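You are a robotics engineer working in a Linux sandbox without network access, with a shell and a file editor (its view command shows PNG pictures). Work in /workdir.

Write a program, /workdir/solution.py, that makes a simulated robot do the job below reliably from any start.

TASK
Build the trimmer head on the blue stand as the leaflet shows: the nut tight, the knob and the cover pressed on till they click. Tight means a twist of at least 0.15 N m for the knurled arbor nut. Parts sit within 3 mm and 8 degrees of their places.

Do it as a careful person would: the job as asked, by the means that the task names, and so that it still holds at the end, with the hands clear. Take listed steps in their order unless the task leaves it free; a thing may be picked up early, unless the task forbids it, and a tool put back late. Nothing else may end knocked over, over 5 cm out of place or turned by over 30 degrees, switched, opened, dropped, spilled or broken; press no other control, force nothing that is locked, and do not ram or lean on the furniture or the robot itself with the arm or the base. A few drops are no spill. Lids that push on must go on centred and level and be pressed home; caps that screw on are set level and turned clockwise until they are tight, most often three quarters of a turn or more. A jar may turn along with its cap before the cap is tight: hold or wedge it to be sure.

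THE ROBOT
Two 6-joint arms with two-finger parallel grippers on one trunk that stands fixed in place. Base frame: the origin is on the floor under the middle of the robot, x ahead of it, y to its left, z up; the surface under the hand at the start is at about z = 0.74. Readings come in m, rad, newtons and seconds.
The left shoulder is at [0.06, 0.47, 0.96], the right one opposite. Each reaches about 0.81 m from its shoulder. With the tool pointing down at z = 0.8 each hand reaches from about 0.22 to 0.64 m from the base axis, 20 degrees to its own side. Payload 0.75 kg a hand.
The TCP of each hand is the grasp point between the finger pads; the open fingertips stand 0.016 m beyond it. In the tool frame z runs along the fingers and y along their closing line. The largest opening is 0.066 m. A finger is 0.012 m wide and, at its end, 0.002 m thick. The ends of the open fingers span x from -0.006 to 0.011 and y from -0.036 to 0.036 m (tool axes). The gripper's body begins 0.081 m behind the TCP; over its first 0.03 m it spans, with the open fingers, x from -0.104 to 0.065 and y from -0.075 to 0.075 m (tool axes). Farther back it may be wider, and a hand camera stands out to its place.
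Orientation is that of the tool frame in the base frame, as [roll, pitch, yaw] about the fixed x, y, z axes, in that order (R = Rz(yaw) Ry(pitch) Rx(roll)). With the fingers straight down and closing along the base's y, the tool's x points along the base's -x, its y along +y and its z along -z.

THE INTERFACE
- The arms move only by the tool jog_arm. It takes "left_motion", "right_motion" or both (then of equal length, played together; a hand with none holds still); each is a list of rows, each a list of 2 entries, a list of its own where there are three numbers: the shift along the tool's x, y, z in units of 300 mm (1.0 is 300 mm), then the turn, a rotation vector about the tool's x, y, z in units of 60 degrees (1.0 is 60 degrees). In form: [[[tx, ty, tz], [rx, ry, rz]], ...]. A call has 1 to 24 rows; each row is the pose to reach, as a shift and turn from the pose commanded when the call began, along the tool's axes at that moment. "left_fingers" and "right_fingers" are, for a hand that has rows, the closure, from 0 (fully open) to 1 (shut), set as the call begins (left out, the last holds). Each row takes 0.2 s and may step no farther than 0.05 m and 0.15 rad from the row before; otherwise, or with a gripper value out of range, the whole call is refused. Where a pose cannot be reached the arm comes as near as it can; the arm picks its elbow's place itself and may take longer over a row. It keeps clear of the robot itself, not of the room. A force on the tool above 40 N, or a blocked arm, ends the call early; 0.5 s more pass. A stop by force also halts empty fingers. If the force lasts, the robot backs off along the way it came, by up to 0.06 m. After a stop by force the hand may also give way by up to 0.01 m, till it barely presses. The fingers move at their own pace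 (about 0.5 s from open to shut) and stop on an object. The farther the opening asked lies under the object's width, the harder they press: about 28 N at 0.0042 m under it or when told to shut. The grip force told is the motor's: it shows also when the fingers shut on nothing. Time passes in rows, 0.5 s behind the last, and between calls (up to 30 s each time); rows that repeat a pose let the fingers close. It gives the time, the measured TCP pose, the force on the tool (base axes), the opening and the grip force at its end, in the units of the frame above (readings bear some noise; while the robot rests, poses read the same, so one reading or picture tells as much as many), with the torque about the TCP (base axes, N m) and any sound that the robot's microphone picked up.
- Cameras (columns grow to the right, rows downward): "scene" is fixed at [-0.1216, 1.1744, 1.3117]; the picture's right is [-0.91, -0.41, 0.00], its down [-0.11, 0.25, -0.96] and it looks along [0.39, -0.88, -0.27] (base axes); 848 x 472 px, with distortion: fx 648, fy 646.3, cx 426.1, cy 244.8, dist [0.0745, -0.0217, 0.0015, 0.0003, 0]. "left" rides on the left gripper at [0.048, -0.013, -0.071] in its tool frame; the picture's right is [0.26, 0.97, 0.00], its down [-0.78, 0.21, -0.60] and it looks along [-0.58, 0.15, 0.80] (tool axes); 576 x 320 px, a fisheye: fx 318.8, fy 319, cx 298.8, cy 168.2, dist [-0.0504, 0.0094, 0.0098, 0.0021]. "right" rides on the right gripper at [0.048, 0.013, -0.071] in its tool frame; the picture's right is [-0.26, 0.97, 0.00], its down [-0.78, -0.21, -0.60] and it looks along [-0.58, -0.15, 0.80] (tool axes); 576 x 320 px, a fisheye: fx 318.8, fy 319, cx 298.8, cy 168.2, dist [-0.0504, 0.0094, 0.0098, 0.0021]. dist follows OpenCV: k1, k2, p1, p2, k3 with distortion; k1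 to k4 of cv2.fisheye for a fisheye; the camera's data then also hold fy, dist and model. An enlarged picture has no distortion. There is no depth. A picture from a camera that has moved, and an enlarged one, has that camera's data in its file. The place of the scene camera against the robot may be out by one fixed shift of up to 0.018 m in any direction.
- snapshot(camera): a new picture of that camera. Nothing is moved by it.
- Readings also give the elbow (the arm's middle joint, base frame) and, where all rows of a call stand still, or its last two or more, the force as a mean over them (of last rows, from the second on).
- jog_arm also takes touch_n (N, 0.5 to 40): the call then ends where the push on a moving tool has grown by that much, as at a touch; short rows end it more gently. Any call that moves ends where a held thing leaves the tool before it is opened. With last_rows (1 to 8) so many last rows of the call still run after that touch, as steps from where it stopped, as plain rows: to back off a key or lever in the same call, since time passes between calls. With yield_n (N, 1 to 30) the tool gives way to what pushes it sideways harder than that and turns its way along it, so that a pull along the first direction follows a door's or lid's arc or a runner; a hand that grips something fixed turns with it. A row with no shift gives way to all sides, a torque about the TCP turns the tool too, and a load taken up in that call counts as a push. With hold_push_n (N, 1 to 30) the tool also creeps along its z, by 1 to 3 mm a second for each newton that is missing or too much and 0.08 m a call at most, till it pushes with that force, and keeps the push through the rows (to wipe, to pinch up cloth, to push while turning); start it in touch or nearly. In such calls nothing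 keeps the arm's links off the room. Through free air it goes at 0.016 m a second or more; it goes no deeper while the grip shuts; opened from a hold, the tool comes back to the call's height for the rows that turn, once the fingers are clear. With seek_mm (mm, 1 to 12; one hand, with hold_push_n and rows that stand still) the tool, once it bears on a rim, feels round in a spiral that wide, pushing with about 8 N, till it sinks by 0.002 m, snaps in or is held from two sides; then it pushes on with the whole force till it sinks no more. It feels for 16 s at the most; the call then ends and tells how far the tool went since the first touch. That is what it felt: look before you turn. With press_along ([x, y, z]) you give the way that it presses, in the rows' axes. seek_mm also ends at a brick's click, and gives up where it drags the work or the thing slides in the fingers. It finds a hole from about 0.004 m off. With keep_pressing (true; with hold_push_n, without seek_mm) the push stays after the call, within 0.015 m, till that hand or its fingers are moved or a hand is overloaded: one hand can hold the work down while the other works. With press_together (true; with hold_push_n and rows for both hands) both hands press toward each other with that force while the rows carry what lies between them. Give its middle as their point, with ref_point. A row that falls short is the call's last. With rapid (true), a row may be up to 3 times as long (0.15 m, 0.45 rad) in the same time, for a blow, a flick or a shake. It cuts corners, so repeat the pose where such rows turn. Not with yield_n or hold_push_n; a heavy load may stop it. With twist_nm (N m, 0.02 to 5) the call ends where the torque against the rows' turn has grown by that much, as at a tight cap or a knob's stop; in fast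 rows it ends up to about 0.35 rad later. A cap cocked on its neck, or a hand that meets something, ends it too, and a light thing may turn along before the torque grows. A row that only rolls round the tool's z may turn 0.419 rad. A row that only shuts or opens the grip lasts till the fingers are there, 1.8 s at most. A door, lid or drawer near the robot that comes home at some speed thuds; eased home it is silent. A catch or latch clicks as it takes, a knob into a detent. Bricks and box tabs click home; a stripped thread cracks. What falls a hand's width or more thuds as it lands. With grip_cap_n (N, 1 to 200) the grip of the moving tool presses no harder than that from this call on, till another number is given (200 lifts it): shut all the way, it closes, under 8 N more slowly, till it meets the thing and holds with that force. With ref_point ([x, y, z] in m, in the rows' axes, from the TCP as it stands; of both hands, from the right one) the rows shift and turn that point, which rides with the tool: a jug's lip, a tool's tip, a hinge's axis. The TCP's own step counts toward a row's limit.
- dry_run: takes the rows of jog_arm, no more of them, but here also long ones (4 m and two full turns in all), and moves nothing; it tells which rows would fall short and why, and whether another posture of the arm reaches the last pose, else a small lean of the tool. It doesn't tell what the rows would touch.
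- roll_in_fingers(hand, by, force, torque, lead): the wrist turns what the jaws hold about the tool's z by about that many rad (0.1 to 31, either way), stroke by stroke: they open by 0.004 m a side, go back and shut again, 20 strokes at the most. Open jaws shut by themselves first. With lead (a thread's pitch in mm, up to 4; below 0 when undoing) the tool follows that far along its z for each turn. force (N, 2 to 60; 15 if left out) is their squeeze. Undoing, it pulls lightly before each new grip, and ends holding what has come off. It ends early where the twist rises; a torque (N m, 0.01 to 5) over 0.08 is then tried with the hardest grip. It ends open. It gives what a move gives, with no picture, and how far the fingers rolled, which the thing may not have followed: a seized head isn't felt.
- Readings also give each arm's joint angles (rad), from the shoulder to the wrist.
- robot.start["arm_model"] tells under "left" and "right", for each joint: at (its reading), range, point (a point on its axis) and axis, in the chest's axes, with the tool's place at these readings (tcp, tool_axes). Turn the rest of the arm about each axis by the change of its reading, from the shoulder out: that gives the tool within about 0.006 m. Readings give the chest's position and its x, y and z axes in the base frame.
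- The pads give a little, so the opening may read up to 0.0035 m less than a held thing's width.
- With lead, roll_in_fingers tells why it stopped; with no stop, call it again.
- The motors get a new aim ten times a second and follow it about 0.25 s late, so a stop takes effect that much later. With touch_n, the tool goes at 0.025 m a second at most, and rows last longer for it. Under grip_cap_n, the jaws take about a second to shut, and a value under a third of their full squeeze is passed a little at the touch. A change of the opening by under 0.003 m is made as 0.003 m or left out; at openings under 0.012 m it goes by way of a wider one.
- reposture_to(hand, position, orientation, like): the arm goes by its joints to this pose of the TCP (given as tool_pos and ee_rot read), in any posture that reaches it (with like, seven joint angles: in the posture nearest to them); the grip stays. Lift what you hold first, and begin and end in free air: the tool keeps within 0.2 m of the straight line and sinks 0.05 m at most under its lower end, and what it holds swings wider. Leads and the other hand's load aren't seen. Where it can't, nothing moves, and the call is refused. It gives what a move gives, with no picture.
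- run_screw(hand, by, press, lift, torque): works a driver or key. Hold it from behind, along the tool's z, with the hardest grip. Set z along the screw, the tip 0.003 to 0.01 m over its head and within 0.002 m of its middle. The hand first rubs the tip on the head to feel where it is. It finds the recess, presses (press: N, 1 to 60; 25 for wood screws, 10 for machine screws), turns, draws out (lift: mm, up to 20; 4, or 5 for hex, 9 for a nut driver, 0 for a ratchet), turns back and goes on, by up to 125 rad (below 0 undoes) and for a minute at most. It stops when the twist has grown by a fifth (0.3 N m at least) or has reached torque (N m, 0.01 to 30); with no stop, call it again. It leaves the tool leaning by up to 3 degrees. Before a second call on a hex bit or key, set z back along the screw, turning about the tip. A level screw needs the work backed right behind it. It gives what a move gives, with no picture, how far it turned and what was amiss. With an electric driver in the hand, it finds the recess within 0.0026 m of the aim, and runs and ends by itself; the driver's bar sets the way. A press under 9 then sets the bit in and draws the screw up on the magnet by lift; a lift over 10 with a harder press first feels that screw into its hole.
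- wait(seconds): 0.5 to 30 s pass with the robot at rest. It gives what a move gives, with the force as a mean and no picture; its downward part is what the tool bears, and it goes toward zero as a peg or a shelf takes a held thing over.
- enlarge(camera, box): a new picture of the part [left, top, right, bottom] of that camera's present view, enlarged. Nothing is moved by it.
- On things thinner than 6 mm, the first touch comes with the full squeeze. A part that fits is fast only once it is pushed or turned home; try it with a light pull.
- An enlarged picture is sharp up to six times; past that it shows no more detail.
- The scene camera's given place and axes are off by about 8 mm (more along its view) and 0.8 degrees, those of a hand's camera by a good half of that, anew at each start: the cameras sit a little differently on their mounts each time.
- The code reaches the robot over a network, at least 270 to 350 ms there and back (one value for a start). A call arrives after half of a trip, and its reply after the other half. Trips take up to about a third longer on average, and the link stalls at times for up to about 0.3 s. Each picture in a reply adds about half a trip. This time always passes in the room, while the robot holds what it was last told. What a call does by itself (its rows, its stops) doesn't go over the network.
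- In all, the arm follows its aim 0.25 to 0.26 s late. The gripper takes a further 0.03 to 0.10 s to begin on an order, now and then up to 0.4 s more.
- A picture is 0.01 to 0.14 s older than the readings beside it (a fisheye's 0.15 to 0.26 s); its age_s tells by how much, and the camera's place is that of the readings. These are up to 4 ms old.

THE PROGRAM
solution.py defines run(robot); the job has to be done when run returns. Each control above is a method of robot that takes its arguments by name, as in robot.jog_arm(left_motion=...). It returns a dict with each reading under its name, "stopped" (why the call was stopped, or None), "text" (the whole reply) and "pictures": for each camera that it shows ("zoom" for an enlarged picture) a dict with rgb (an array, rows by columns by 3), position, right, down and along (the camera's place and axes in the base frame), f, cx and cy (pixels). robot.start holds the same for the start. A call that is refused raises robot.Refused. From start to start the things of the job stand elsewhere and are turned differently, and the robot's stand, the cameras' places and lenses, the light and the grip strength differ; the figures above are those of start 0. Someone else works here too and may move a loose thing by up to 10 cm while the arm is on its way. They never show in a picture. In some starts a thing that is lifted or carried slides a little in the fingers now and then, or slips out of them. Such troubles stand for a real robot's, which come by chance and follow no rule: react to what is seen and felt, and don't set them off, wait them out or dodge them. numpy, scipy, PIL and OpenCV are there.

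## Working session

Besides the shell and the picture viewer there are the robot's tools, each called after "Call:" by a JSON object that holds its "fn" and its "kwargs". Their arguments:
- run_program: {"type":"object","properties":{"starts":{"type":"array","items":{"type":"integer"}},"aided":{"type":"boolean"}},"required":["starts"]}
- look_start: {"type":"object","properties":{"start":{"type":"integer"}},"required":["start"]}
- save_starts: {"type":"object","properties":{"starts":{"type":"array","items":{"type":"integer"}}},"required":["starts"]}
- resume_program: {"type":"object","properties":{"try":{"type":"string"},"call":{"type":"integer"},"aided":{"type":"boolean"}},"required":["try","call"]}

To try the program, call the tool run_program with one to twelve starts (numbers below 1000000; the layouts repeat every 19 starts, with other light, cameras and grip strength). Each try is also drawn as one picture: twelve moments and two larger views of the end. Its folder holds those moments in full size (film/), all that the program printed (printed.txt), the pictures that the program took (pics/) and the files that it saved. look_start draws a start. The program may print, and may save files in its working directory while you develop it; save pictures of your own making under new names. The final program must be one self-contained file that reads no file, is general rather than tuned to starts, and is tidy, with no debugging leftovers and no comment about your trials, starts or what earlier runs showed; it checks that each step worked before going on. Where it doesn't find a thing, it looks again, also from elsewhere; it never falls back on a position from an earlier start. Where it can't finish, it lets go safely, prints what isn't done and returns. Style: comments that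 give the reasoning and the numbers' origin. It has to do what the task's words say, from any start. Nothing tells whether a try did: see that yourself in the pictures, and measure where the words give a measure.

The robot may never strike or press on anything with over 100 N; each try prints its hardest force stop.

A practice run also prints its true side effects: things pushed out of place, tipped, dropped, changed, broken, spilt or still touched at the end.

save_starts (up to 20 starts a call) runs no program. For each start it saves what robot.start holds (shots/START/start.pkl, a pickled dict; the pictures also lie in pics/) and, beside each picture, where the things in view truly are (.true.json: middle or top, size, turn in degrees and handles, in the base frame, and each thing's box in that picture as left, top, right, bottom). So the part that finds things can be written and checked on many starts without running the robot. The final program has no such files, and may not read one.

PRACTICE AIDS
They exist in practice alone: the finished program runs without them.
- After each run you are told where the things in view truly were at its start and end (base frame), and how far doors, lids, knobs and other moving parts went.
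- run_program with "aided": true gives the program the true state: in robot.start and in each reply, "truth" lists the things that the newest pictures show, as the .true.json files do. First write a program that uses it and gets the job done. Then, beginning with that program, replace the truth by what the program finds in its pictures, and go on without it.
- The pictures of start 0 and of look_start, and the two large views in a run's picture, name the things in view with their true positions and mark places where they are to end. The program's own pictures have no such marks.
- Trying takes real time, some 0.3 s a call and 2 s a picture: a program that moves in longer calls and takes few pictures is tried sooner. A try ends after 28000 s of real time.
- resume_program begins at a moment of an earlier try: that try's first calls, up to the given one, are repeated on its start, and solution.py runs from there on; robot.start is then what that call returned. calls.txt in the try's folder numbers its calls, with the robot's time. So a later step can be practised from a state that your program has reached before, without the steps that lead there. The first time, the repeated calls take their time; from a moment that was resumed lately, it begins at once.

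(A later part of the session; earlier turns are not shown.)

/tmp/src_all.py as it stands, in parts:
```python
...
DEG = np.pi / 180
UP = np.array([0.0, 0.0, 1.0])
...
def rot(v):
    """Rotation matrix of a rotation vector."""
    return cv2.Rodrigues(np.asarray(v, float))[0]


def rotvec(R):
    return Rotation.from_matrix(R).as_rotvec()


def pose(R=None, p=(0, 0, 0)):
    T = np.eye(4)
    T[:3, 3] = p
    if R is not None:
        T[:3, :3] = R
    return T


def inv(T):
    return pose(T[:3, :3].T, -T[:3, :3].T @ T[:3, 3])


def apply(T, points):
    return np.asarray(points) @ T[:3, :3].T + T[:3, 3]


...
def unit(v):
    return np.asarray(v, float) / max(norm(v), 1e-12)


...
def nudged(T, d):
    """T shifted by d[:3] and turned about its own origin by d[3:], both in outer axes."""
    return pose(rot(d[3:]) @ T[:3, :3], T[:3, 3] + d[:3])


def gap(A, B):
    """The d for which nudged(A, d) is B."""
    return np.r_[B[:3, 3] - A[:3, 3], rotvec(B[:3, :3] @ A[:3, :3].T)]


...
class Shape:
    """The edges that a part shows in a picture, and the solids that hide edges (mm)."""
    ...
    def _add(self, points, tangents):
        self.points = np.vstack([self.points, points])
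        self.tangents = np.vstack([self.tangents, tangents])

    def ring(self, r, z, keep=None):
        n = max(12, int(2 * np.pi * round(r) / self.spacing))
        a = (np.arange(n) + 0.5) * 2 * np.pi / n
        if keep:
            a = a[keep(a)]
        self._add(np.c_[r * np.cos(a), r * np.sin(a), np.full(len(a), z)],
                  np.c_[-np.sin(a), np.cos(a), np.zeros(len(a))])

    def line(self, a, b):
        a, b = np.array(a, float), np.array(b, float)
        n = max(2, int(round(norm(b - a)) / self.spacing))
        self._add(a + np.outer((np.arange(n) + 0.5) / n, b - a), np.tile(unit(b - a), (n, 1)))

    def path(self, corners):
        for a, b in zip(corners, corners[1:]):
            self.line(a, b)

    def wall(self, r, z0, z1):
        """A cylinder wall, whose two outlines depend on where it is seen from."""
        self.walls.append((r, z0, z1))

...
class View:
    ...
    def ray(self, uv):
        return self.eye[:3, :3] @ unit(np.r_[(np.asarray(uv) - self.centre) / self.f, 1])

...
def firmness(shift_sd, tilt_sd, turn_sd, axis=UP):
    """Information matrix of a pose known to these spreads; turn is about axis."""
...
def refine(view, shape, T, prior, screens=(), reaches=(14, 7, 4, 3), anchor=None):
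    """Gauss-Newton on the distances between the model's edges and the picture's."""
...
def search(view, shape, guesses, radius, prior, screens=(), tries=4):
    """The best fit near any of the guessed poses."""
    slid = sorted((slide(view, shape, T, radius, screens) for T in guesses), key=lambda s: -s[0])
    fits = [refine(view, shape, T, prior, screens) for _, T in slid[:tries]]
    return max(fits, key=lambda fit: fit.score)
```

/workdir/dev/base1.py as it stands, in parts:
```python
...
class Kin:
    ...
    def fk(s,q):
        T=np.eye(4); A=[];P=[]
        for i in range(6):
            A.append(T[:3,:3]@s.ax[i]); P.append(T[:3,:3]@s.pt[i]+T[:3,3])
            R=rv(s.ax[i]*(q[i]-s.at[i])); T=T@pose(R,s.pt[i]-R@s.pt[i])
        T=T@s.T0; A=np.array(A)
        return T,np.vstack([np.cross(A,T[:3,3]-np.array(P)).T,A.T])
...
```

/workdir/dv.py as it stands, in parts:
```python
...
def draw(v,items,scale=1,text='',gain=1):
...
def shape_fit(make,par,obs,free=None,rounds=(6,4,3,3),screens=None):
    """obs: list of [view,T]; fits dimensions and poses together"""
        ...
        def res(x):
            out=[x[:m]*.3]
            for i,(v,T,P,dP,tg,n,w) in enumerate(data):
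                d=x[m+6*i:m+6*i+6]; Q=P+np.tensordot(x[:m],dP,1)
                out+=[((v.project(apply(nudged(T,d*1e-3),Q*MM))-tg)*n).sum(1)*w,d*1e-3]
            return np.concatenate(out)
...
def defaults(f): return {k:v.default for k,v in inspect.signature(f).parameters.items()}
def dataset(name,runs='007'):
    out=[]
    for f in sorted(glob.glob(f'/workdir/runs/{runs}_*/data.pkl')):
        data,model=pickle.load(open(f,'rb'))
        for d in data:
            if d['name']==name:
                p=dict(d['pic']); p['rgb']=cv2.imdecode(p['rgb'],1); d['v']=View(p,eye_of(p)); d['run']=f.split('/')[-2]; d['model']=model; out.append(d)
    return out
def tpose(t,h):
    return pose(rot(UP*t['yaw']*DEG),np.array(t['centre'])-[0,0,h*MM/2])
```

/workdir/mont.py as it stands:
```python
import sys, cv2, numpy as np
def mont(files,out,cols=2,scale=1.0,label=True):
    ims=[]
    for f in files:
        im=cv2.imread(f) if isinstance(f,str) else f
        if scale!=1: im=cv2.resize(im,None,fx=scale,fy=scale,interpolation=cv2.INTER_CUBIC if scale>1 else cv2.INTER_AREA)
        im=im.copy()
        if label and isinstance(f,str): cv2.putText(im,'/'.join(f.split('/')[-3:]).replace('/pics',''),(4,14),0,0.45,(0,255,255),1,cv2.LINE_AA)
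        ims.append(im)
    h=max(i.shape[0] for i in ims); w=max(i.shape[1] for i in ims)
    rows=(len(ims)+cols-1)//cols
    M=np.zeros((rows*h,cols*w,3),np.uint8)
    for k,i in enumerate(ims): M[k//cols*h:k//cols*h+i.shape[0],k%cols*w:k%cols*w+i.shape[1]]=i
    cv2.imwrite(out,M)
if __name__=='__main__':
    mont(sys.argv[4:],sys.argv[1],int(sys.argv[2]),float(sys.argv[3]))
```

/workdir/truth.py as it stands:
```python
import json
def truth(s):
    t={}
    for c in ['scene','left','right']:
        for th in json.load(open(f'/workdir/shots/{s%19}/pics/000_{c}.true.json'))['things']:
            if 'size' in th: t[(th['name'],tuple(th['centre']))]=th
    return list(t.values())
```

View /workdir/v/a.png

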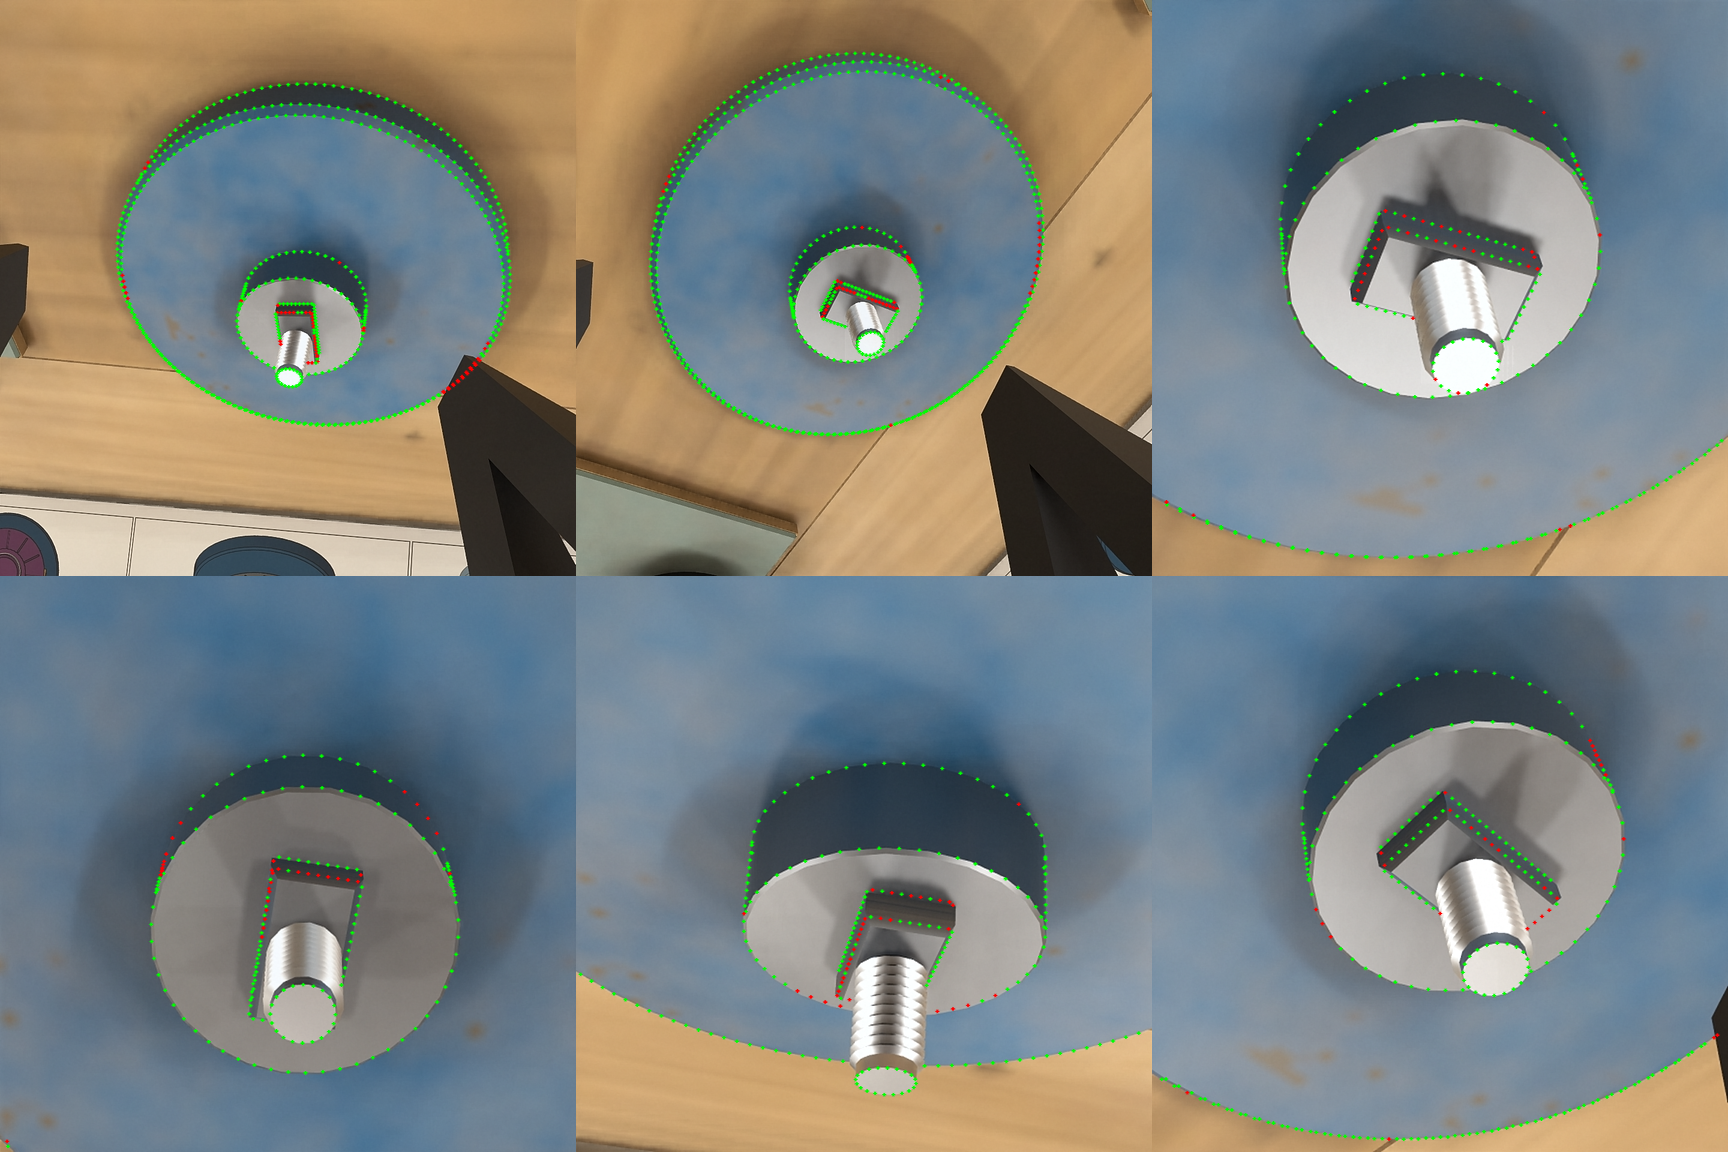

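```bash
cd /workdir
cat > shapes_dev.py <<'E'
from dv import *
def rect(s,x,y,z): s.path([(x,y,z),(-x,y,z),(-x,-y,z),(x,-y,z),(x,y,z)])
def stand(R=64.9,rc=63.0,z0=2,z1=14,z2=16,rh=20.6,zh0=29,rhc=20.1,zh=29.6,kx=10.9,ky=5.8,zk0=32.5,tx=10,ty=4.9,zk=34,rs=3.9,zs=50.9):
    s=Shape('stand',2.5,2)
    s.ring(R,z0);s.ring(R,z1);s.ring(rc,z2);s.ring(rh,z2);s.ring(rh,zh0);s.ring(rhc,zh);s.wall(rh,z2,zh0)
    s.spacing=1.2
    s.ring(rs,zs)
    rect(s,kx,ky,zh); rect(s,tx,ty,zk); rect(s,kx,ky,zk0)
    s.tubes=[(0,R,0,z1),(0,rc,0,z2),(0,rh,0,zh0),(0,rhc,0,zh),(0,5,0,zs-1),(0,rs,0,zs)]; s.boxes=[((-kx,-ky,0),(kx,ky,zk0)),((-tx,-ty,0),(tx,ty,zk))]
    return s
def away(a): return np.abs(np.sin(a))>.3
def housing(R=46,ri=43.5,H=42,rb=46,rf=43,zf=4,hx=11.3,hy=6.3,sy=6.5,sx0=42,sx1=45,sz=18,sz1=40):
    s=Shape('housing',2.2,2)
    s.ring(R,H,away);s.ring(ri,H,away);s.ring(rb,0,away);s.ring(rf,zf,away);s.wall(R,0,H)
    s.spacing=1.3
    rect(s,hx,hy,zf); rect(s,hx,hy,0)
    for k in(1,-1):
        for x in (sx0,sx1): s.path([(k*x,sy,sz1),(k*x,sy,sz),(k*x,-sy,sz),(k*x,-sy,sz1)])
    s.tubes=[(0,R,0,zf),(ri,R,0,H)]; s.cuts=[((-hx,-hy,-5),(hx,hy,zf+1)),((-60,-sy,sz),(60,sy,60))]
    return s
def washer(R=16,ri=5.5,H=3):
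    s=Shape('washer',1.2); s.ring(R,H);s.ring(R,0);s.ring(ri,H);s.ring(ri,0); s.tubes=[(ri,R,0,H)]; return s
def nut(R=9.9,rt=9.5,ri=5.1,H=16,z0=.5):
    s=Shape('nut',.9); s.ring(rt,H);s.ring(R,z0);s.ring(ri,H);s.wall(R,1,H-1); s.tubes=[(ri,R,0,H-.6),(ri,rt,0,H)]; return s
def eyelet(a=4.3,b=9,g=2.2,c=6,H=20,rb=4.5,zb=10,t=.7):
    s=Shape('eyelet',.9,2)
    top=[(a,b),(g,b),(g,c),(-g,c),(-g,b),(-a,b),(-a,-b),(-g,-b),(-g,-c),(g,-c),(g,-b),(a,-b),(a,b)]
    s.path([(x,y,H) for x,y in top])
    for i in(1,-1):
        s.line((i*a,-b,0),(i*a,b,0))
        for j in(1,-1):
            s.line((i*a,j*b,0),(i*a,j*b,H)); s.line((i*g,j*b,3),(i*g,j*b,H))
        an=np.arange(20)*np.pi/10
        s._add(np.c_[np.full(20,i*(a+t)),rb*np.cos(an),zb+rb*np.sin(an)],np.c_[0*an,-np.sin(an),np.cos(an)])
    s.boxes=[((-a,-b,0),(-g,b,H)),((g,-b,0),(a,b,H)),((-a,-c,2),(a,c,H))]
    return s
def knob(R=20,rt=16.5,H=22,z1=17):
    s=Shape('knob',1.5); s.ring(rt,H); s.ring(R,0); s.wall(R,0,z1); s.ring(R,z1); s.tubes=[(0,R,0,z1),(0,rt,0,H)]; return s
def spool(R=38,z1=2.5,z2=17.5,z3=20,rh=18,zh=42,rp=8,zp0=49,rt=7,zp=50):
    s=Shape('spool',2); s.ring(R,0);s.ring(R,z1);s.ring(R,z2);s.ring(R,z3);s.ring(rh,z3);s.ring(rh,zh);s.wall(rh,z3,zh)
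    s.spacing=1.3; s.ring(rp,zh);s.ring(rp,zp0);s.ring(rt,zp)
    s.tubes=[(0,R,0,z1),(0,33,0,z3),(0,R,z2,z3),(0,rh,0,zh),(0,rp,0,zp0),(0,rt,0,zp)]; return s
def cover(R=49,z0=6,z1=9,ro=26,ri=21.5,H=24):
    s=Shape('cover',2); s.ring(R,z0);s.ring(R,z1);s.ring(ro,z1);s.ring(ro,H);s.ring(ri,H);s.wall(ro,z1,H)
    s.tubes=[(ri,R,z0,z1),(ri,ro,z0,H)]; return s
def calib(make,name,h,fixed,rounds=(9,6,4,3),n=6,sel=None,par=None,gain=1,zs=(-.005,0,.005),show=None):
    D=[d for d in dataset(name) if d['truth']['tilt']==0 and (sel is None or sel(d))]
    par=dict(defaults(make),**(par or {})); obs=[]; sh=make(**par)
    for d in D:
        T=tpose(d['truth'],h); ray=unit(T[:3,3]-d['v'].eye[:3,3])
        f=search(d['v'],sh,[pose(T[:3,:3],T[:3,3]+ray*z) for z in zs],.025,firmness(.02,.06,.06 if sh.fold else 1e-3)); print('%.2f'%f.score,end=' ')
        obs.append([d['v'],f.T,(),f.score])
    med=np.median([o[3] for o in obs]); obs=[o for o in obs if o[3]>.6*med]
    par=shape_fit(make,par,obs,[k for k in par if k not in fixed],rounds)
    idx=show or np.linspace(0,len(obs)-1,n).astype(int)
    return par,obs,[draw(obs[i][0],[(make(**par),obs[i][1])],gain=gain) for i in idx]
E
cat > t3.py <<'E'
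from shapes_dev import *
p,o,a=calib(housing,'housing',42,['H'],n=6)
mont(a,'v/a.png',3)
p,o,a=calib(eyelet,'eyelet',20,['b'],n=3,rounds=(14,9,6,4,3))
p,o,b=calib(nut,'nut',16,['H'],n=2)
p,o,c=calib(washer,'washer',3,['R'],n=1)
mont(a+b+c,'v/b.png',3,.8)
E
python3 t3.py
```

```text
0.55 0.55 0.50 0.53 0.70 0.75 0.63 0.48 0.57 0.47 0.52 0.65 0.42 0.55 0.43 0.40 0.45 0.44 0.44 0.32 0.47 R=47.79(±0.05), ri=44.90(±0.05), rb=47.81(±0.07), rf=43.81(±0.05), zf=4.93(±0.05), hx=11.43(±0.02), hy=6.46(±0.01), sy=6.44(±0.03), sx0=43.15(±0.06), sx1=46.86(±0.07), sz=16.14(±0.08), sz1=3.61(±3.33)
0.41 0.72 0.57 0.50 0.47 0.66 0.49 0.66 0.44 0.43 0.42 0.43 0.45 0.46 0.44 0.43 a=5.01(±0.01), g=2.45(±0.01), c=6.02(±0.01), H=20.08(±0.06), rb=4.79(±0.02), zb=10.17(±0.06), t=0.68(±0.02)
0.85 0.88 0.84 0.81 0.86 0.82 0.00 0.84 0.84 0.82 0.81 0.83 R=7.62(±0.39), rt=7.37(±0.38), ri=3.93(±0.20), z0=5.27(±0.52)
0.86 0.83 0.81 0.80 0.83 0.83 0.83 0.76 0.83 0.75 0.72 0.82 ri=5.38(±0.02), H=1.73(±0.07)
```

View /workdir/v/a.png

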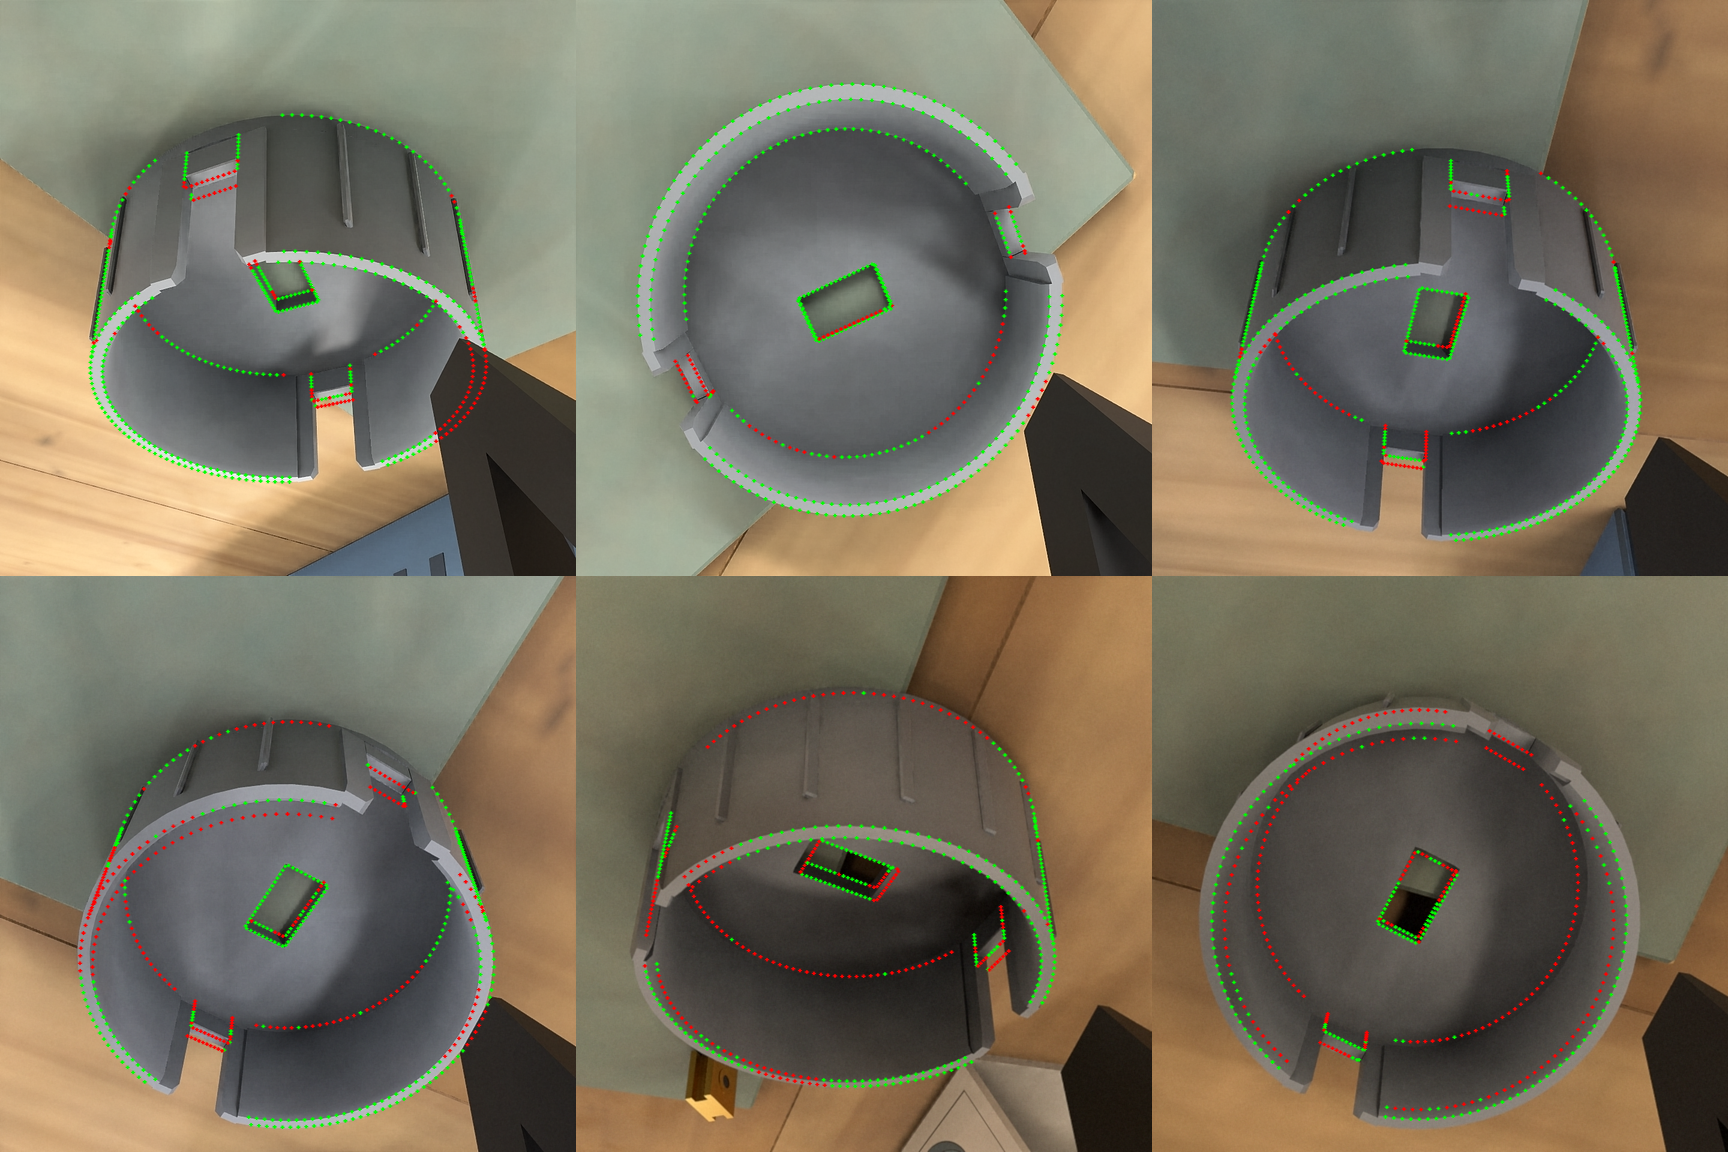

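View /workdir/v/b.png

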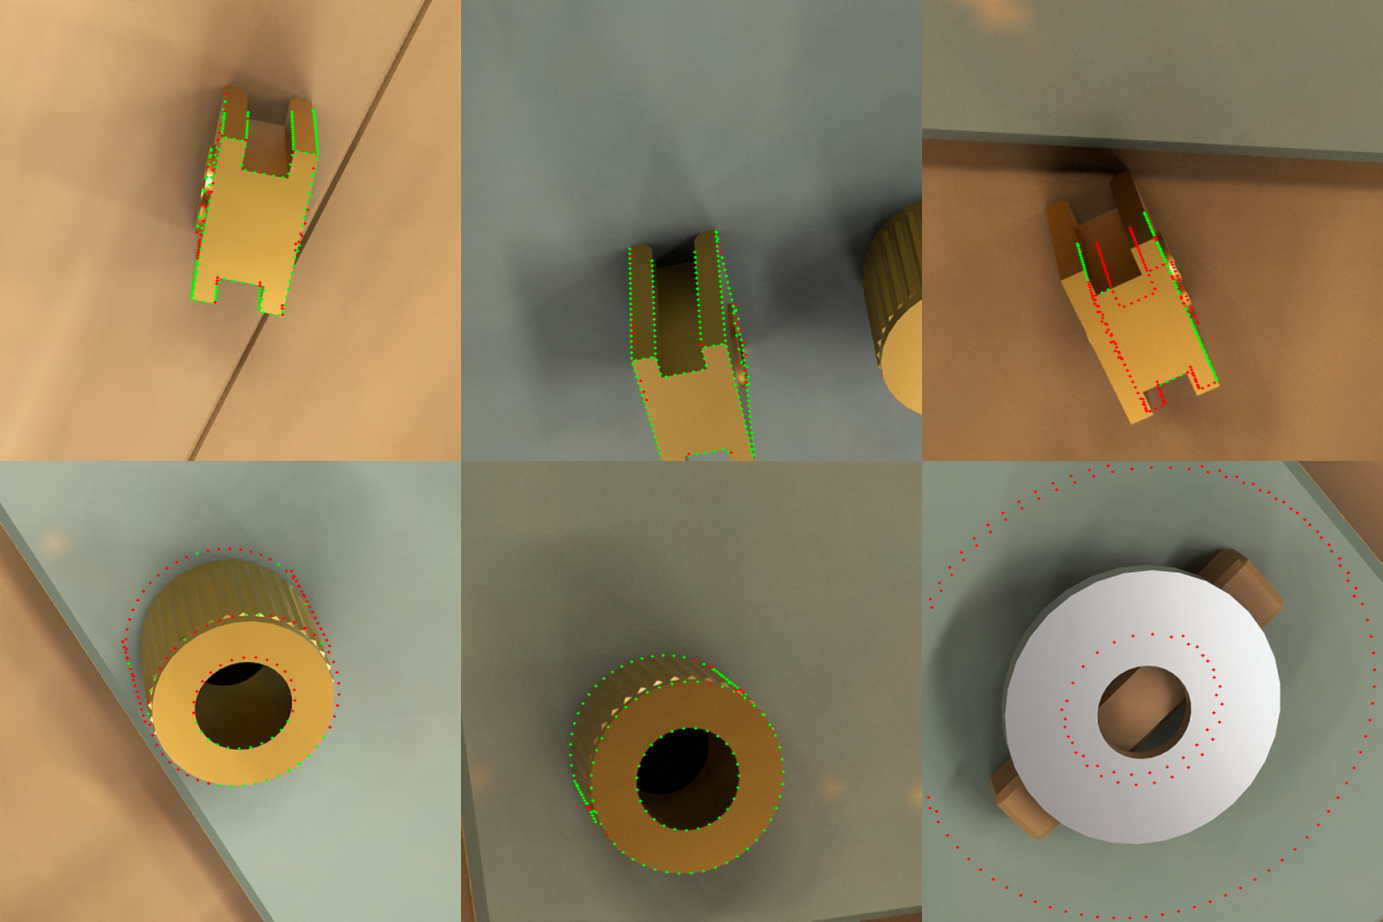

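```bash
cd /workdir; python3 - <<'E'
s=open('dv.py').read()
s=s.replace("*w,d*1e-3]","*w,d*1e-3,[0 if sh.fold else d[3:]@T[:3,2]*100]]")
s=s.replace("out=[x[:m]*.3]","out=[x[:m]*2]")
open('dv.py','w').write(s)
E
cat > t4.py <<'E'
from shapes_dev import *
D=dataset('stand'); par=defaults(stand); obs=[]
for d in D:
    T=tpose(d['truth'],52); ray=unit(T[:3,3]-d['v'].eye[:3,3])
    f=search(d['v'],stand(**par),[pose(T[:3,:3],T[:3,3]+ray*z) for z in (-.015,-.0075,0,.0075,.015)],.03,firmness(.02,.1,.1),tries=5); obs.append([d['v'],f.T,(),f.score]); d['v']._slopes={}; d['v']._maps=None
print(np.round([o[3] for o in obs],2))
good=[o for o in obs if o[3]>.58]
close=[o for o in good if o[0].f>1300]
par=shape_fit(stand,par,good[::3]+close,[k for k in par if k not in('R','z0')],(5,4,3))
out=[]
for d,o in zip(D,obs):
    f=refine(o[0],stand(**par),o[1],firmness(.02,.1,.1)); o[0]._slopes={}
    out.append(dict(run=d['run'],arm=d['arm'],q=d['q'],qc=d['qc'],T=d['T'],eye=o[0].eye,C=inv(o[0].eye)@f.T,score=f.score,truth=d['truth'],f=o[0].f,model=d['model'],info=f.info))
pickle.dump(out,open('standobs.pkl','wb')); print(np.round([o['score'] for o in out],2))
E
python3 t4.py
```

```text
[0.85 0.82 0.86 0.8  0.77 0.81 0.8  0.82 0.81 0.81 0.81 0.81 0.81 0.82 0.76 0.73 0.74 0.76 0.76 0.74 0.8  0.76 0.76 0.81 0.77 0.77 0.75 0.78 0.8  0.84 0.75 0.74 0.86
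 0.74 0.83 0.84 0.81 0.79 0.85 0.79 0.77 0.8  0.75 0.79 0.78 0.82 0.77 0.74 0.76 0.73 0.79 0.79 0.8  0.76 0.79 0.82 0.8  0.77 0.77 0.8  0.78 0.81 0.82 0.79 0.78 0.74
 0.78 0.82 0.8  0.73 0.84 0.81 0.78 0.78 0.76 0.79 0.85 0.83 0.69 0.72 0.7  0.7  0.81 0.76 0.83 0.75 0.79 0.85 0.81 0.78 0.79 0.79 0.79 0.74 0.78 0.73]
rc=62.96(±0.01), z1=13.81(±0.04), z2=15.91(±0.04), rh=20.51(±0.01), zh0=29.09(±0.04), rhc=20.09(±0.01), zh=29.69(±0.04), kx=10.84(±0.01), ky=5.87(±0.01), zk0=33.01(±0.05), tx=9.83(±0.01), ty=4.91(±0.01), zk=34.03(±0.04), rs=3.91(±0.01), zs=50.83(±0.05)
[0.85 0.83 0.86 0.81 0.78 0.81 0.81 0.82 0.81 0.82 0.81 0.82 0.82 0.82 0.78 0.79 0.81 0.79 0.78 0.75 0.81 0.77 0.77 0.82 0.78 0.79 0.76 0.78 0.8  0.86 0.76 0.74 0.86
 0.75 0.83 0.84 0.81 0.8  0.85 0.79 0.78 0.81 0.76 0.8  0.8  0.83 0.78 0.77 0.79 0.75 0.79 0.8  0.8  0.77 0.8  0.83 0.8  0.77 0.78 0.82 0.78 0.82 0.83 0.8  0.78 0.76
 0.78 0.81 0.81 0.73 0.84 0.81 0.79 0.79 0.78 0.79 0.86 0.83 0.73 0.72 0.71 0.71 0.82 0.76 0.84 0.76 0.8  0.86 0.82 0.8  0.81 0.79 0.8  0.74 0.78 0.74]
```

```bash
cd /workdir
cat > t5.py <<'E'
from dv import *
from scipy.optimize import least_squares
g={}; exec(open('dev/base1.py').read(),g); Kin=g['Kin']
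O=pickle.load(open('standobs.pkl','rb'))
def grav(k,q):
    T,J=k.fk(q)
    # gravity-like torques: unit masses at elbow, wrist, tool
    A=J[3:].T; out=[]
    Tm=np.eye(4);P=[]
    for i in range(6):
        P.append(Tm[:3,:3]@k.pt[i]+Tm[:3,3]); R=rot(k.ax[i]*(q[i]-k.at[i])); Tm=Tm@pose(R,k.pt[i]-R@k.pt[i])
    P=np.array(P); m=[(P[2],1.0,2),(P[4],.7,4),(apply(T,[0,0,-.1]),.9,6)]
    return np.array([sum(w*9.8*np.cross(c-P[i],-UP)@A[i] for c,w,n in m if i<n) for i in range(6)])
for run in sorted({o['run'] for o in O}):
  for arm in('left','right'):
    S=[o for o in O if o['run']==run and o['arm']==arm and o['f']<1300]; k=Kin({'arm_model':S[0]['model']},arm)
    M=[inv(o['T'])@o['eye'] for o in S]; M0=M[0]
    if run.endswith('t0'): print('mount spread',np.std([gap(M0,m) for m in M],0)*1e3, M0)
    M0=nudged(M0,np.mean([gap(M0,m) for m in M],0))
    t=S[0]['truth']; S0=pose(rot(UP*t['yaw']*DEG),[*t['centre'][:2],.74])
    G=[grav(k,o['q']) for o in S]
    raw=np.array([gap(S0,o['eye']@o['C']) for o in S]); print(run,arm,'raw mean',raw.mean(0)*1e3,'sd',raw.std(0)*1e3)
    for mode in ('off','off+comp','off+comp+play'):
        def res(x,raw=False):
            out=[]
            for o,gq in zip(S,G):
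                q=o['q']+x[:6]
                if 'comp' in mode: q=q+x[18:24]*gq
                if 'play' in mode: q=q+x[24:30]*np.sign(o['qc']-o['q'])
                T=k.fk(q)[0]@nudged(M0,x[6:12])@o['C']
                out.append(gap(nudged(S0,x[12:18]),T))
            out=np.array(out)
            if raw: return out
            return np.r_[(out/[3e-4,3e-4,3e-4,2e-3,2e-3,1e-2]).ravel(),x[:6]/.05,x[6:9]/.004,x[9:12]/.007,x[12:18]/[4e-4,4e-4,4e-4,1e-4,1e-4,.005],x[18:24]/.02,x[24:]/.01]
        s=least_squares(res,np.zeros(30)); r=res(s.x,True); x=s.x*1e3
        with np.printoptions(precision=1): print('  ',mode,'res',r.std(0)*1e3,'off',x[:6],'mnt',x[6:12],*(['comp',x[18:24]] if 'comp' in mode else []),*(['play',x[24:]] if 'play' in mode else []))
E
python3 t5.py
```

```text
mount spread [0.2083 0.2646 0.1882 1.306  1.4104 1.8767] [[ 0.2552 -0.7764 -0.5763  0.0488]
 [ 0.9669  0.2057  0.1511 -0.0124]
 [ 0.0013 -0.5957  0.8032 -0.0713]
 [ 0.      0.      0.      1.    ]]
007_start0 left raw mean [ 1.7241  7.2252 -0.7272 17.3055 17.0805 -9.2512] sd [ 2.7768  1.7688  1.5851  3.7061 10.3802  6.3964]
   off res [0.5 0.4 0.4 2.4 1.9 9.1] off [ 12.8  -0.1  -2.8   0.1 -23.9   6.7] mnt [-1.   1.9  0.8 -6.1  6.4 -0.4]
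   off+comp res [0.5 0.3 0.3 3.3 2.2 9.1] off [ 13.6 -15.   -1.6  -1.1 -25.8   8.1] mnt [-0.9  2.   2.2 -6.   6.3 -0.4] comp [-0.   0.5  2.4  9.5 -7.2  0.1]
   off+comp+play res [0.4 0.3 0.3 3.4 2.3 8.5] off [ 13.8 -20.    1.4  -2.1 -25.7   5.6] mnt [-1.   2.1  3.2 -5.8  6.  -0.4] comp [ 0.   0.7  2.3 10.7 -4.7  0.1] play [ 0.7  0.1  0.1  1.2 -0.4  3. ]
mount spread [0.2059 0.256  0.1821 1.2585 0.8458 0.8304] [[-0.2574 -0.7743 -0.5782  0.047 ]
 [ 0.9663 -0.2058 -0.1546  0.012 ]
 [ 0.0007 -0.5985  0.8011 -0.0718]
 [ 0.      0.      0.      1.    ]]
007_start0 right raw mean [  6.1457  13.6275   1.9127  40.5171 -27.1137 -32.2824] sd [ 3.423   3.3148  2.0711  7.4395  5.9347 15.9441]
   off res [ 0.5  0.3  0.3  2.3  1.1 12.8] off [ -8.1   7.5 -13.3  -8.1  54.4 -16. ] mnt [ 2.4  3.  -3.7 -6.5  1.9 -0.6]
   off+comp res [ 0.3  0.3  0.2  2.6  1.6 13. ] off [ -8.3  13.4   0.6  -8.2  55.9 -18.1] mnt [ 2.3  2.9 -4.3 -7.3  1.9 -0.7] comp [-0.   0.1 -5.  -3.  11.  -0. ]
   off+comp+play res [ 0.3  0.3  0.2  2.4  1.7 13.6] off [ -8.6  14.4   3.   -8.   56.2 -20.2] mnt [ 2.4  2.8 -4.2 -8.1  2.1 -0.7] comp [ 0.   0.  -5.9 -2.5 13.6 -0. ] play [-0.5  0.2  0.1 -0.   0.5 -4.3]
007_start11 left raw mean [  3.2615   3.2011   8.5032  22.6574 -12.7784   3.4593] sd [ 2.8911  2.5999  2.8953  7.4884  9.4043 17.3493]
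   off res [ 0.4  0.2  0.3  2.4  1.9 18.2] off [ -6.1  -3.5   6.8  28.3 -18.8 -25.1] mnt [ 3.5 -0.3  8.   1.3  4.4  0.4]
   off+comp res [ 0.3  0.3  0.3  2.1  1.6 18.2] off [ -5.8 -10.3  17.3  28.2 -20.9 -23.4] mnt [ 3.5 -0.3  7.6  0.8  4.5  0.4] comp [  0.    0.4  -1.1  -1.2 -14.8  -0. ]
   off+comp+play res [ 0.3  0.2  0.3  2.2  1.6 17.8] off [ -5.6 -10.9  20.6  27.7 -24.3 -22.4] mnt [ 3.5 -0.3  7.1  0.7  4.2  0.4] comp [ -0.    0.3  -1.   -1.1 -17.5   0. ] play [-0.1 -2.  -3.4  0.9 -2.9  2.2]
007_start11 right raw mean [  1.7389  -1.8046   3.4146 -18.8372 -29.3628 -16.5202] sd [ 2.4582  5.0036  2.7044 13.1683  8.5832  5.7083]
   off res [0.2 0.2 0.2 1.8 1.5 4.6] off [-17.4  -2.9   3.5  42.4   2.8 -43. ] mnt [-2.7 -3.6  4.4  2.7  3.6 -0.4]
   off+comp res [0.2 0.2 0.2 1.7 1.3 4.6] off [-17.4  -2.   -0.6  42.4  -0.6 -43.5] mnt [-2.7 -3.6  3.6  2.6  3.7 -0.4] comp [ 0.  -0.1  1.7 -5.3 -5.3  0.1]
   off+comp+play res [0.2 0.2 0.2 1.6 1.3 4.6] off [-17.4  -2.5   1.8  40.7   0.  -43.2] mnt [-2.7 -3.6  3.6  2.6  3.7 -0.4] comp [ 0.  -0.   1.1 -5.5 -3.9  0. ] play [0.1 0.1 0.  1.6 0.4 0.8]
007_start18 left raw mean [ -1.7382   0.3547  12.5929  -1.5588  -4.1088 -28.7633] sd [ 2.5488  3.0073  0.7355  4.2128  5.6591 15.9781]
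   off res [ 0.4  0.2  0.1  1.7  1.5 16.4] off [-1.1  1.6  0.9  1.  -1.2 29.7] mnt [-2.   0.4 12.1 -3.4  0.7 -0.6]
   off+comp res [ 0.3  0.2  0.1  1.4  1.2 16.7] off [ -0.9   8.4 -11.6   0.5  -3.   29.9] mnt [-2.1  0.4 10.8 -3.1  1.  -0.6] comp [-0.  -0.5  2.8 -7.1 -4.3 -0. ]
   off+comp+play res [ 0.3  0.2  0.1  1.4  1.4 15.6] off [ -1.   10.1 -10.9   0.9  -3.4  29.6] mnt [-2.   0.5 10.4 -2.8  0.9 -0.6] comp [ 0.  -0.5  2.5 -7.5 -6.6  0. ] play [-0.2  0.1  0.1 -0.3 -0.2  2.7]
007_start18 right raw mean [  0.5781  11.3812   6.1477  -4.1643 -46.7     54.438 ] sd [ 6.2614  7.2361  4.0663 12.7411  4.081  11.8256]
   off res [ 0.2  0.2  0.3  1.7  1.6 10.4] off [-25.6   2.7  -1.3  49.3  24.8  13.8] mnt [ 5.1 -4.7  4.5  9.2 -1.9  1.1]
   off+comp res [ 0.1  0.1  0.2  1.4  1.2 10. ] off [-25.4   8.4 -16.   49.   23.3  13.4] mnt [ 5.1 -4.8  3.1  8.5 -1.6  1.1] comp [-0.  -0.3  3.  -9.9  1.6 -0. ]
   off+comp+play res [ 0.1  0.1  0.2  1.4  1.2 10. ] off [-25.4   9.8 -18.1  49.1  22.9  13.1] mnt [ 5.1 -4.7  2.9  8.5 -1.6  1.1] comp [ 0.  -0.3  3.4 -9.9  1.6 -0. ] play [-0.3  0.  -0.1 -0.2 -0.2 -0.5]
```

```bash
cd /workdir
python3 - <<'E'
from dv import *
D=dataset('fingers'); print([(d['run'][-2:],d['arm'][0],d['w'],round(d['v'].f)) for d in D[:18]])
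ims=[draw(d['v'],[],text=f"{d['arm']} {d['w']}",gain=2.2) for d in (D[0],D[1],D[2],D[3],D[5],D[6])]
mont(ims,'v/a.png',3)
E
```

```text
[('t0', 'l', 0.0659, 503), ('t0', 'l', 0.0659, 180), ('t0', 'l', 0.05, 756), ('t0', 'l', 0.0329, 503), ('t0', 'l', 0.0329, 180), ('t0', 'l', 0.017, 756), ('t0', 'l', 0.0, 756), ('t0', 'l', 0.0659, 503), ('t0', 'l', 0.0659, 180), ('t0', 'r', 0.0659, 503), ('t0', 'r', 0.0659, 180), ('t0', 'r', 0.05, 756), ('t0', 'r', 0.0329, 503), ('t0', 'r', 0.0329, 180), ('t0', 'r', 0.017, 756), ('t0', 'r', 0.0, 756), ('t0', 'r', 0.0659, 503), ('t0', 'r', 0.0659, 180)]
```

View /workdir/v/a.png

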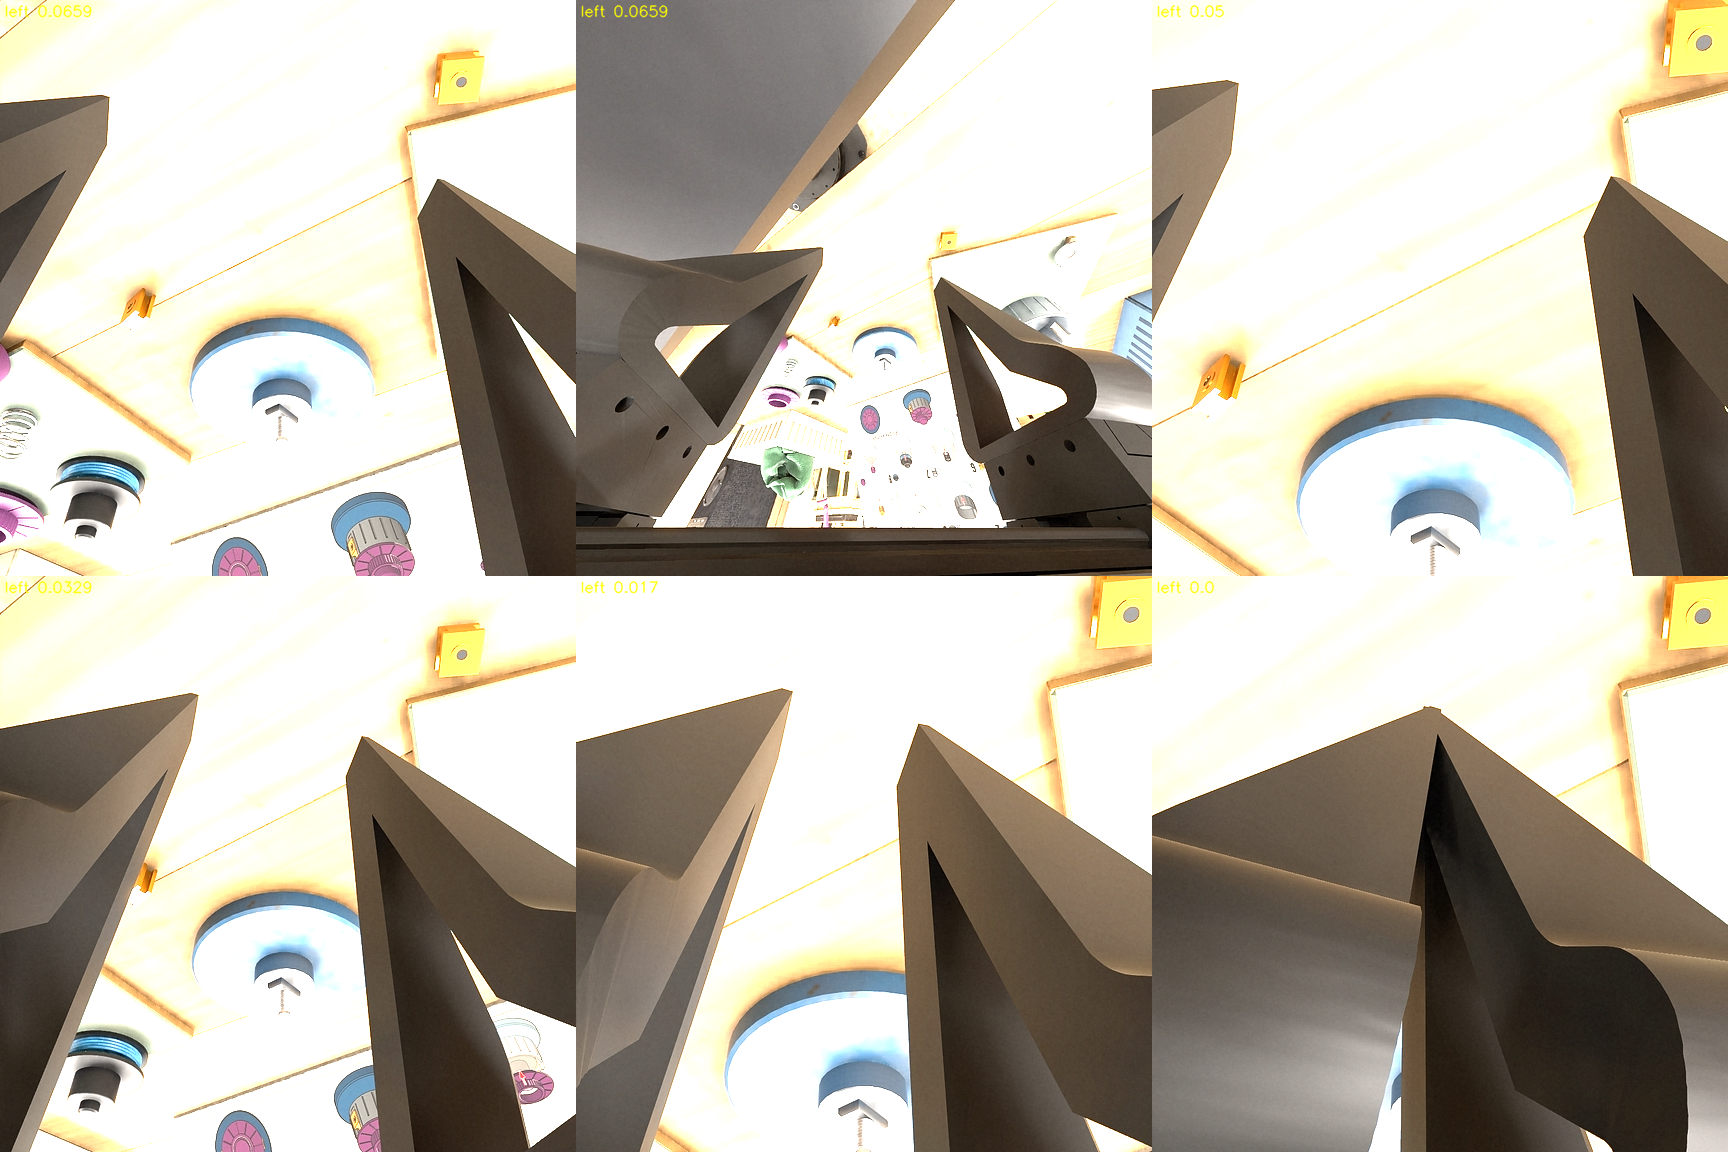

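```bash
cd /workdir; cat > t6.py <<'E'
from dv import *
D=dataset('fingers')
for arm in('left','right'):
    A=dataset('stand'); M=[inv(d['T'])@d['v'].eye for d in A if d['arm']==arm]; M0=nudged(M[0],np.mean([gap(M[0],m) for m in M],0)); print(arm,M0[:3,3],rotvec(M0[:3,:3]))
    if arm=='left': ML=M0
del A
def bp(d,uv,y):
    v=d['v']; v.eye=ML; r=v.ray(uv); return np.round((ML[:3,3]+r*(y-ML[1,3])/r[1])*1e3,1)
w=.0659/2
for n,uv,y in (('Rnear',(438,180),w),('Rfar',(418,217),w),('Rapex',(457,257),w),('Rfar2',(470,576),w),('Rcut far',(502,576),w),('Rcut near',(576,383),w),('Rnear2',(576,312),w),('Lnear',(108,98),-w),('Lfar',(106,146),-w),('Lapex',(65,170),-w),('Lfar2',(0,350),-w),('Lnear2',(0,150),-w)): print(n,bp(D[0],uv,y))
w=.0329/2
for n,uv,y in (('Rnear',(362,162),w),('Rfar',(346,200),w),('Rapex',(373,239),w),('Rfar2',(383,576),w),('Rnear2',(497,322),w),('knee',(515,332),w),('bulge',(576,336),w),('cutknee',(494,420),w)): print(n,bp(D[3],uv,y))
for n,uv in (('a',(935-576,290)),('b',(968-576,455)),('c',(1010-576,335)),('d',(1075-576,352)),('e',(1092-576,390)),('f',(1075-576,422)),('g',(985-576,465))): print(n,bp(D[1],uv,.033))
# outer near edge by two openings
def tri(ds,uvs,sgn):
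    A=np.zeros((3,3));b=np.zeros(3)
    for d,uv in zip(ds,uvs):
        d['v'].eye=ML; r=d['v'].ray(uv); o=ML[:3,3]-[0,sgn*d['w']/2,0]; P=np.eye(3)-np.outer(r,r); A+=P;b+=P@o
    return np.round(np.linalg.solve(A,b)*1e3,1)
print('near',tri([D[0],D[3]],[(438,180),(362,162)],1),'far',tri([D[0],D[3]],[(418,217),(346,200)],1),'L',tri([D[0],D[3]],[(108,98),(197,120)],-1))
E
python3 t6.py
```

```text
left [ 0.0492 -0.0123 -0.0714] [-0.5438 -0.419   1.2641]
right [ 0.0467  0.0123 -0.0718] [-0.4477 -0.5827  1.7595]
Rnear [ 5.7 33.  22.4]
Rfar [-4.5 33.  22.9]
Rapex [ 1.6 33.   0.9]
Rfar2 [-20.9  33.  -43. ]
Rcut far [-13.8  33.  -45.5]
Rcut near [ 11.1  33.  -34.2]
Rnear2 [ 16.3  33.  -27.6]
Lnear [ 11.5 -33.   10.4]
Lfar [  2.2 -33.   10.8]
Lapex [  9.1 -33.  -10.1]
Lfar2 [ -3.4 -33.  -31.7]
Lnear2 [ 21.3 -33.  -27.9]
Rnear [ 4.6 16.4 24.5]
Rfar [-5.7 16.4 25.1]
Rapex [ 1.8 16.4  0.6]
Rfar2 [-13.6  16.4 -47.1]
Rnear2 [ 20.4  16.4 -37.2]
knee [ 21.9  16.4 -39.8]
bulge [ 27.1  16.4 -45. ]
cutknee [ 15.   16.5 -44.4]
a [-3.2 33.  21.6]
b [-17.3  33.  -54.7]
c [ 19.9  33.  -35.5]
d [ 29.4  33.  -48.3]
e [ 26.7  33.  -54.8]
f [ 20.2  33.  -57.8]
g [-10.5  33.  -58.4]
near [ 7.2 -1.7 18.8] far [-2.4 -1.7 19.3] L [ 7.7 -2.1 18.6]
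```

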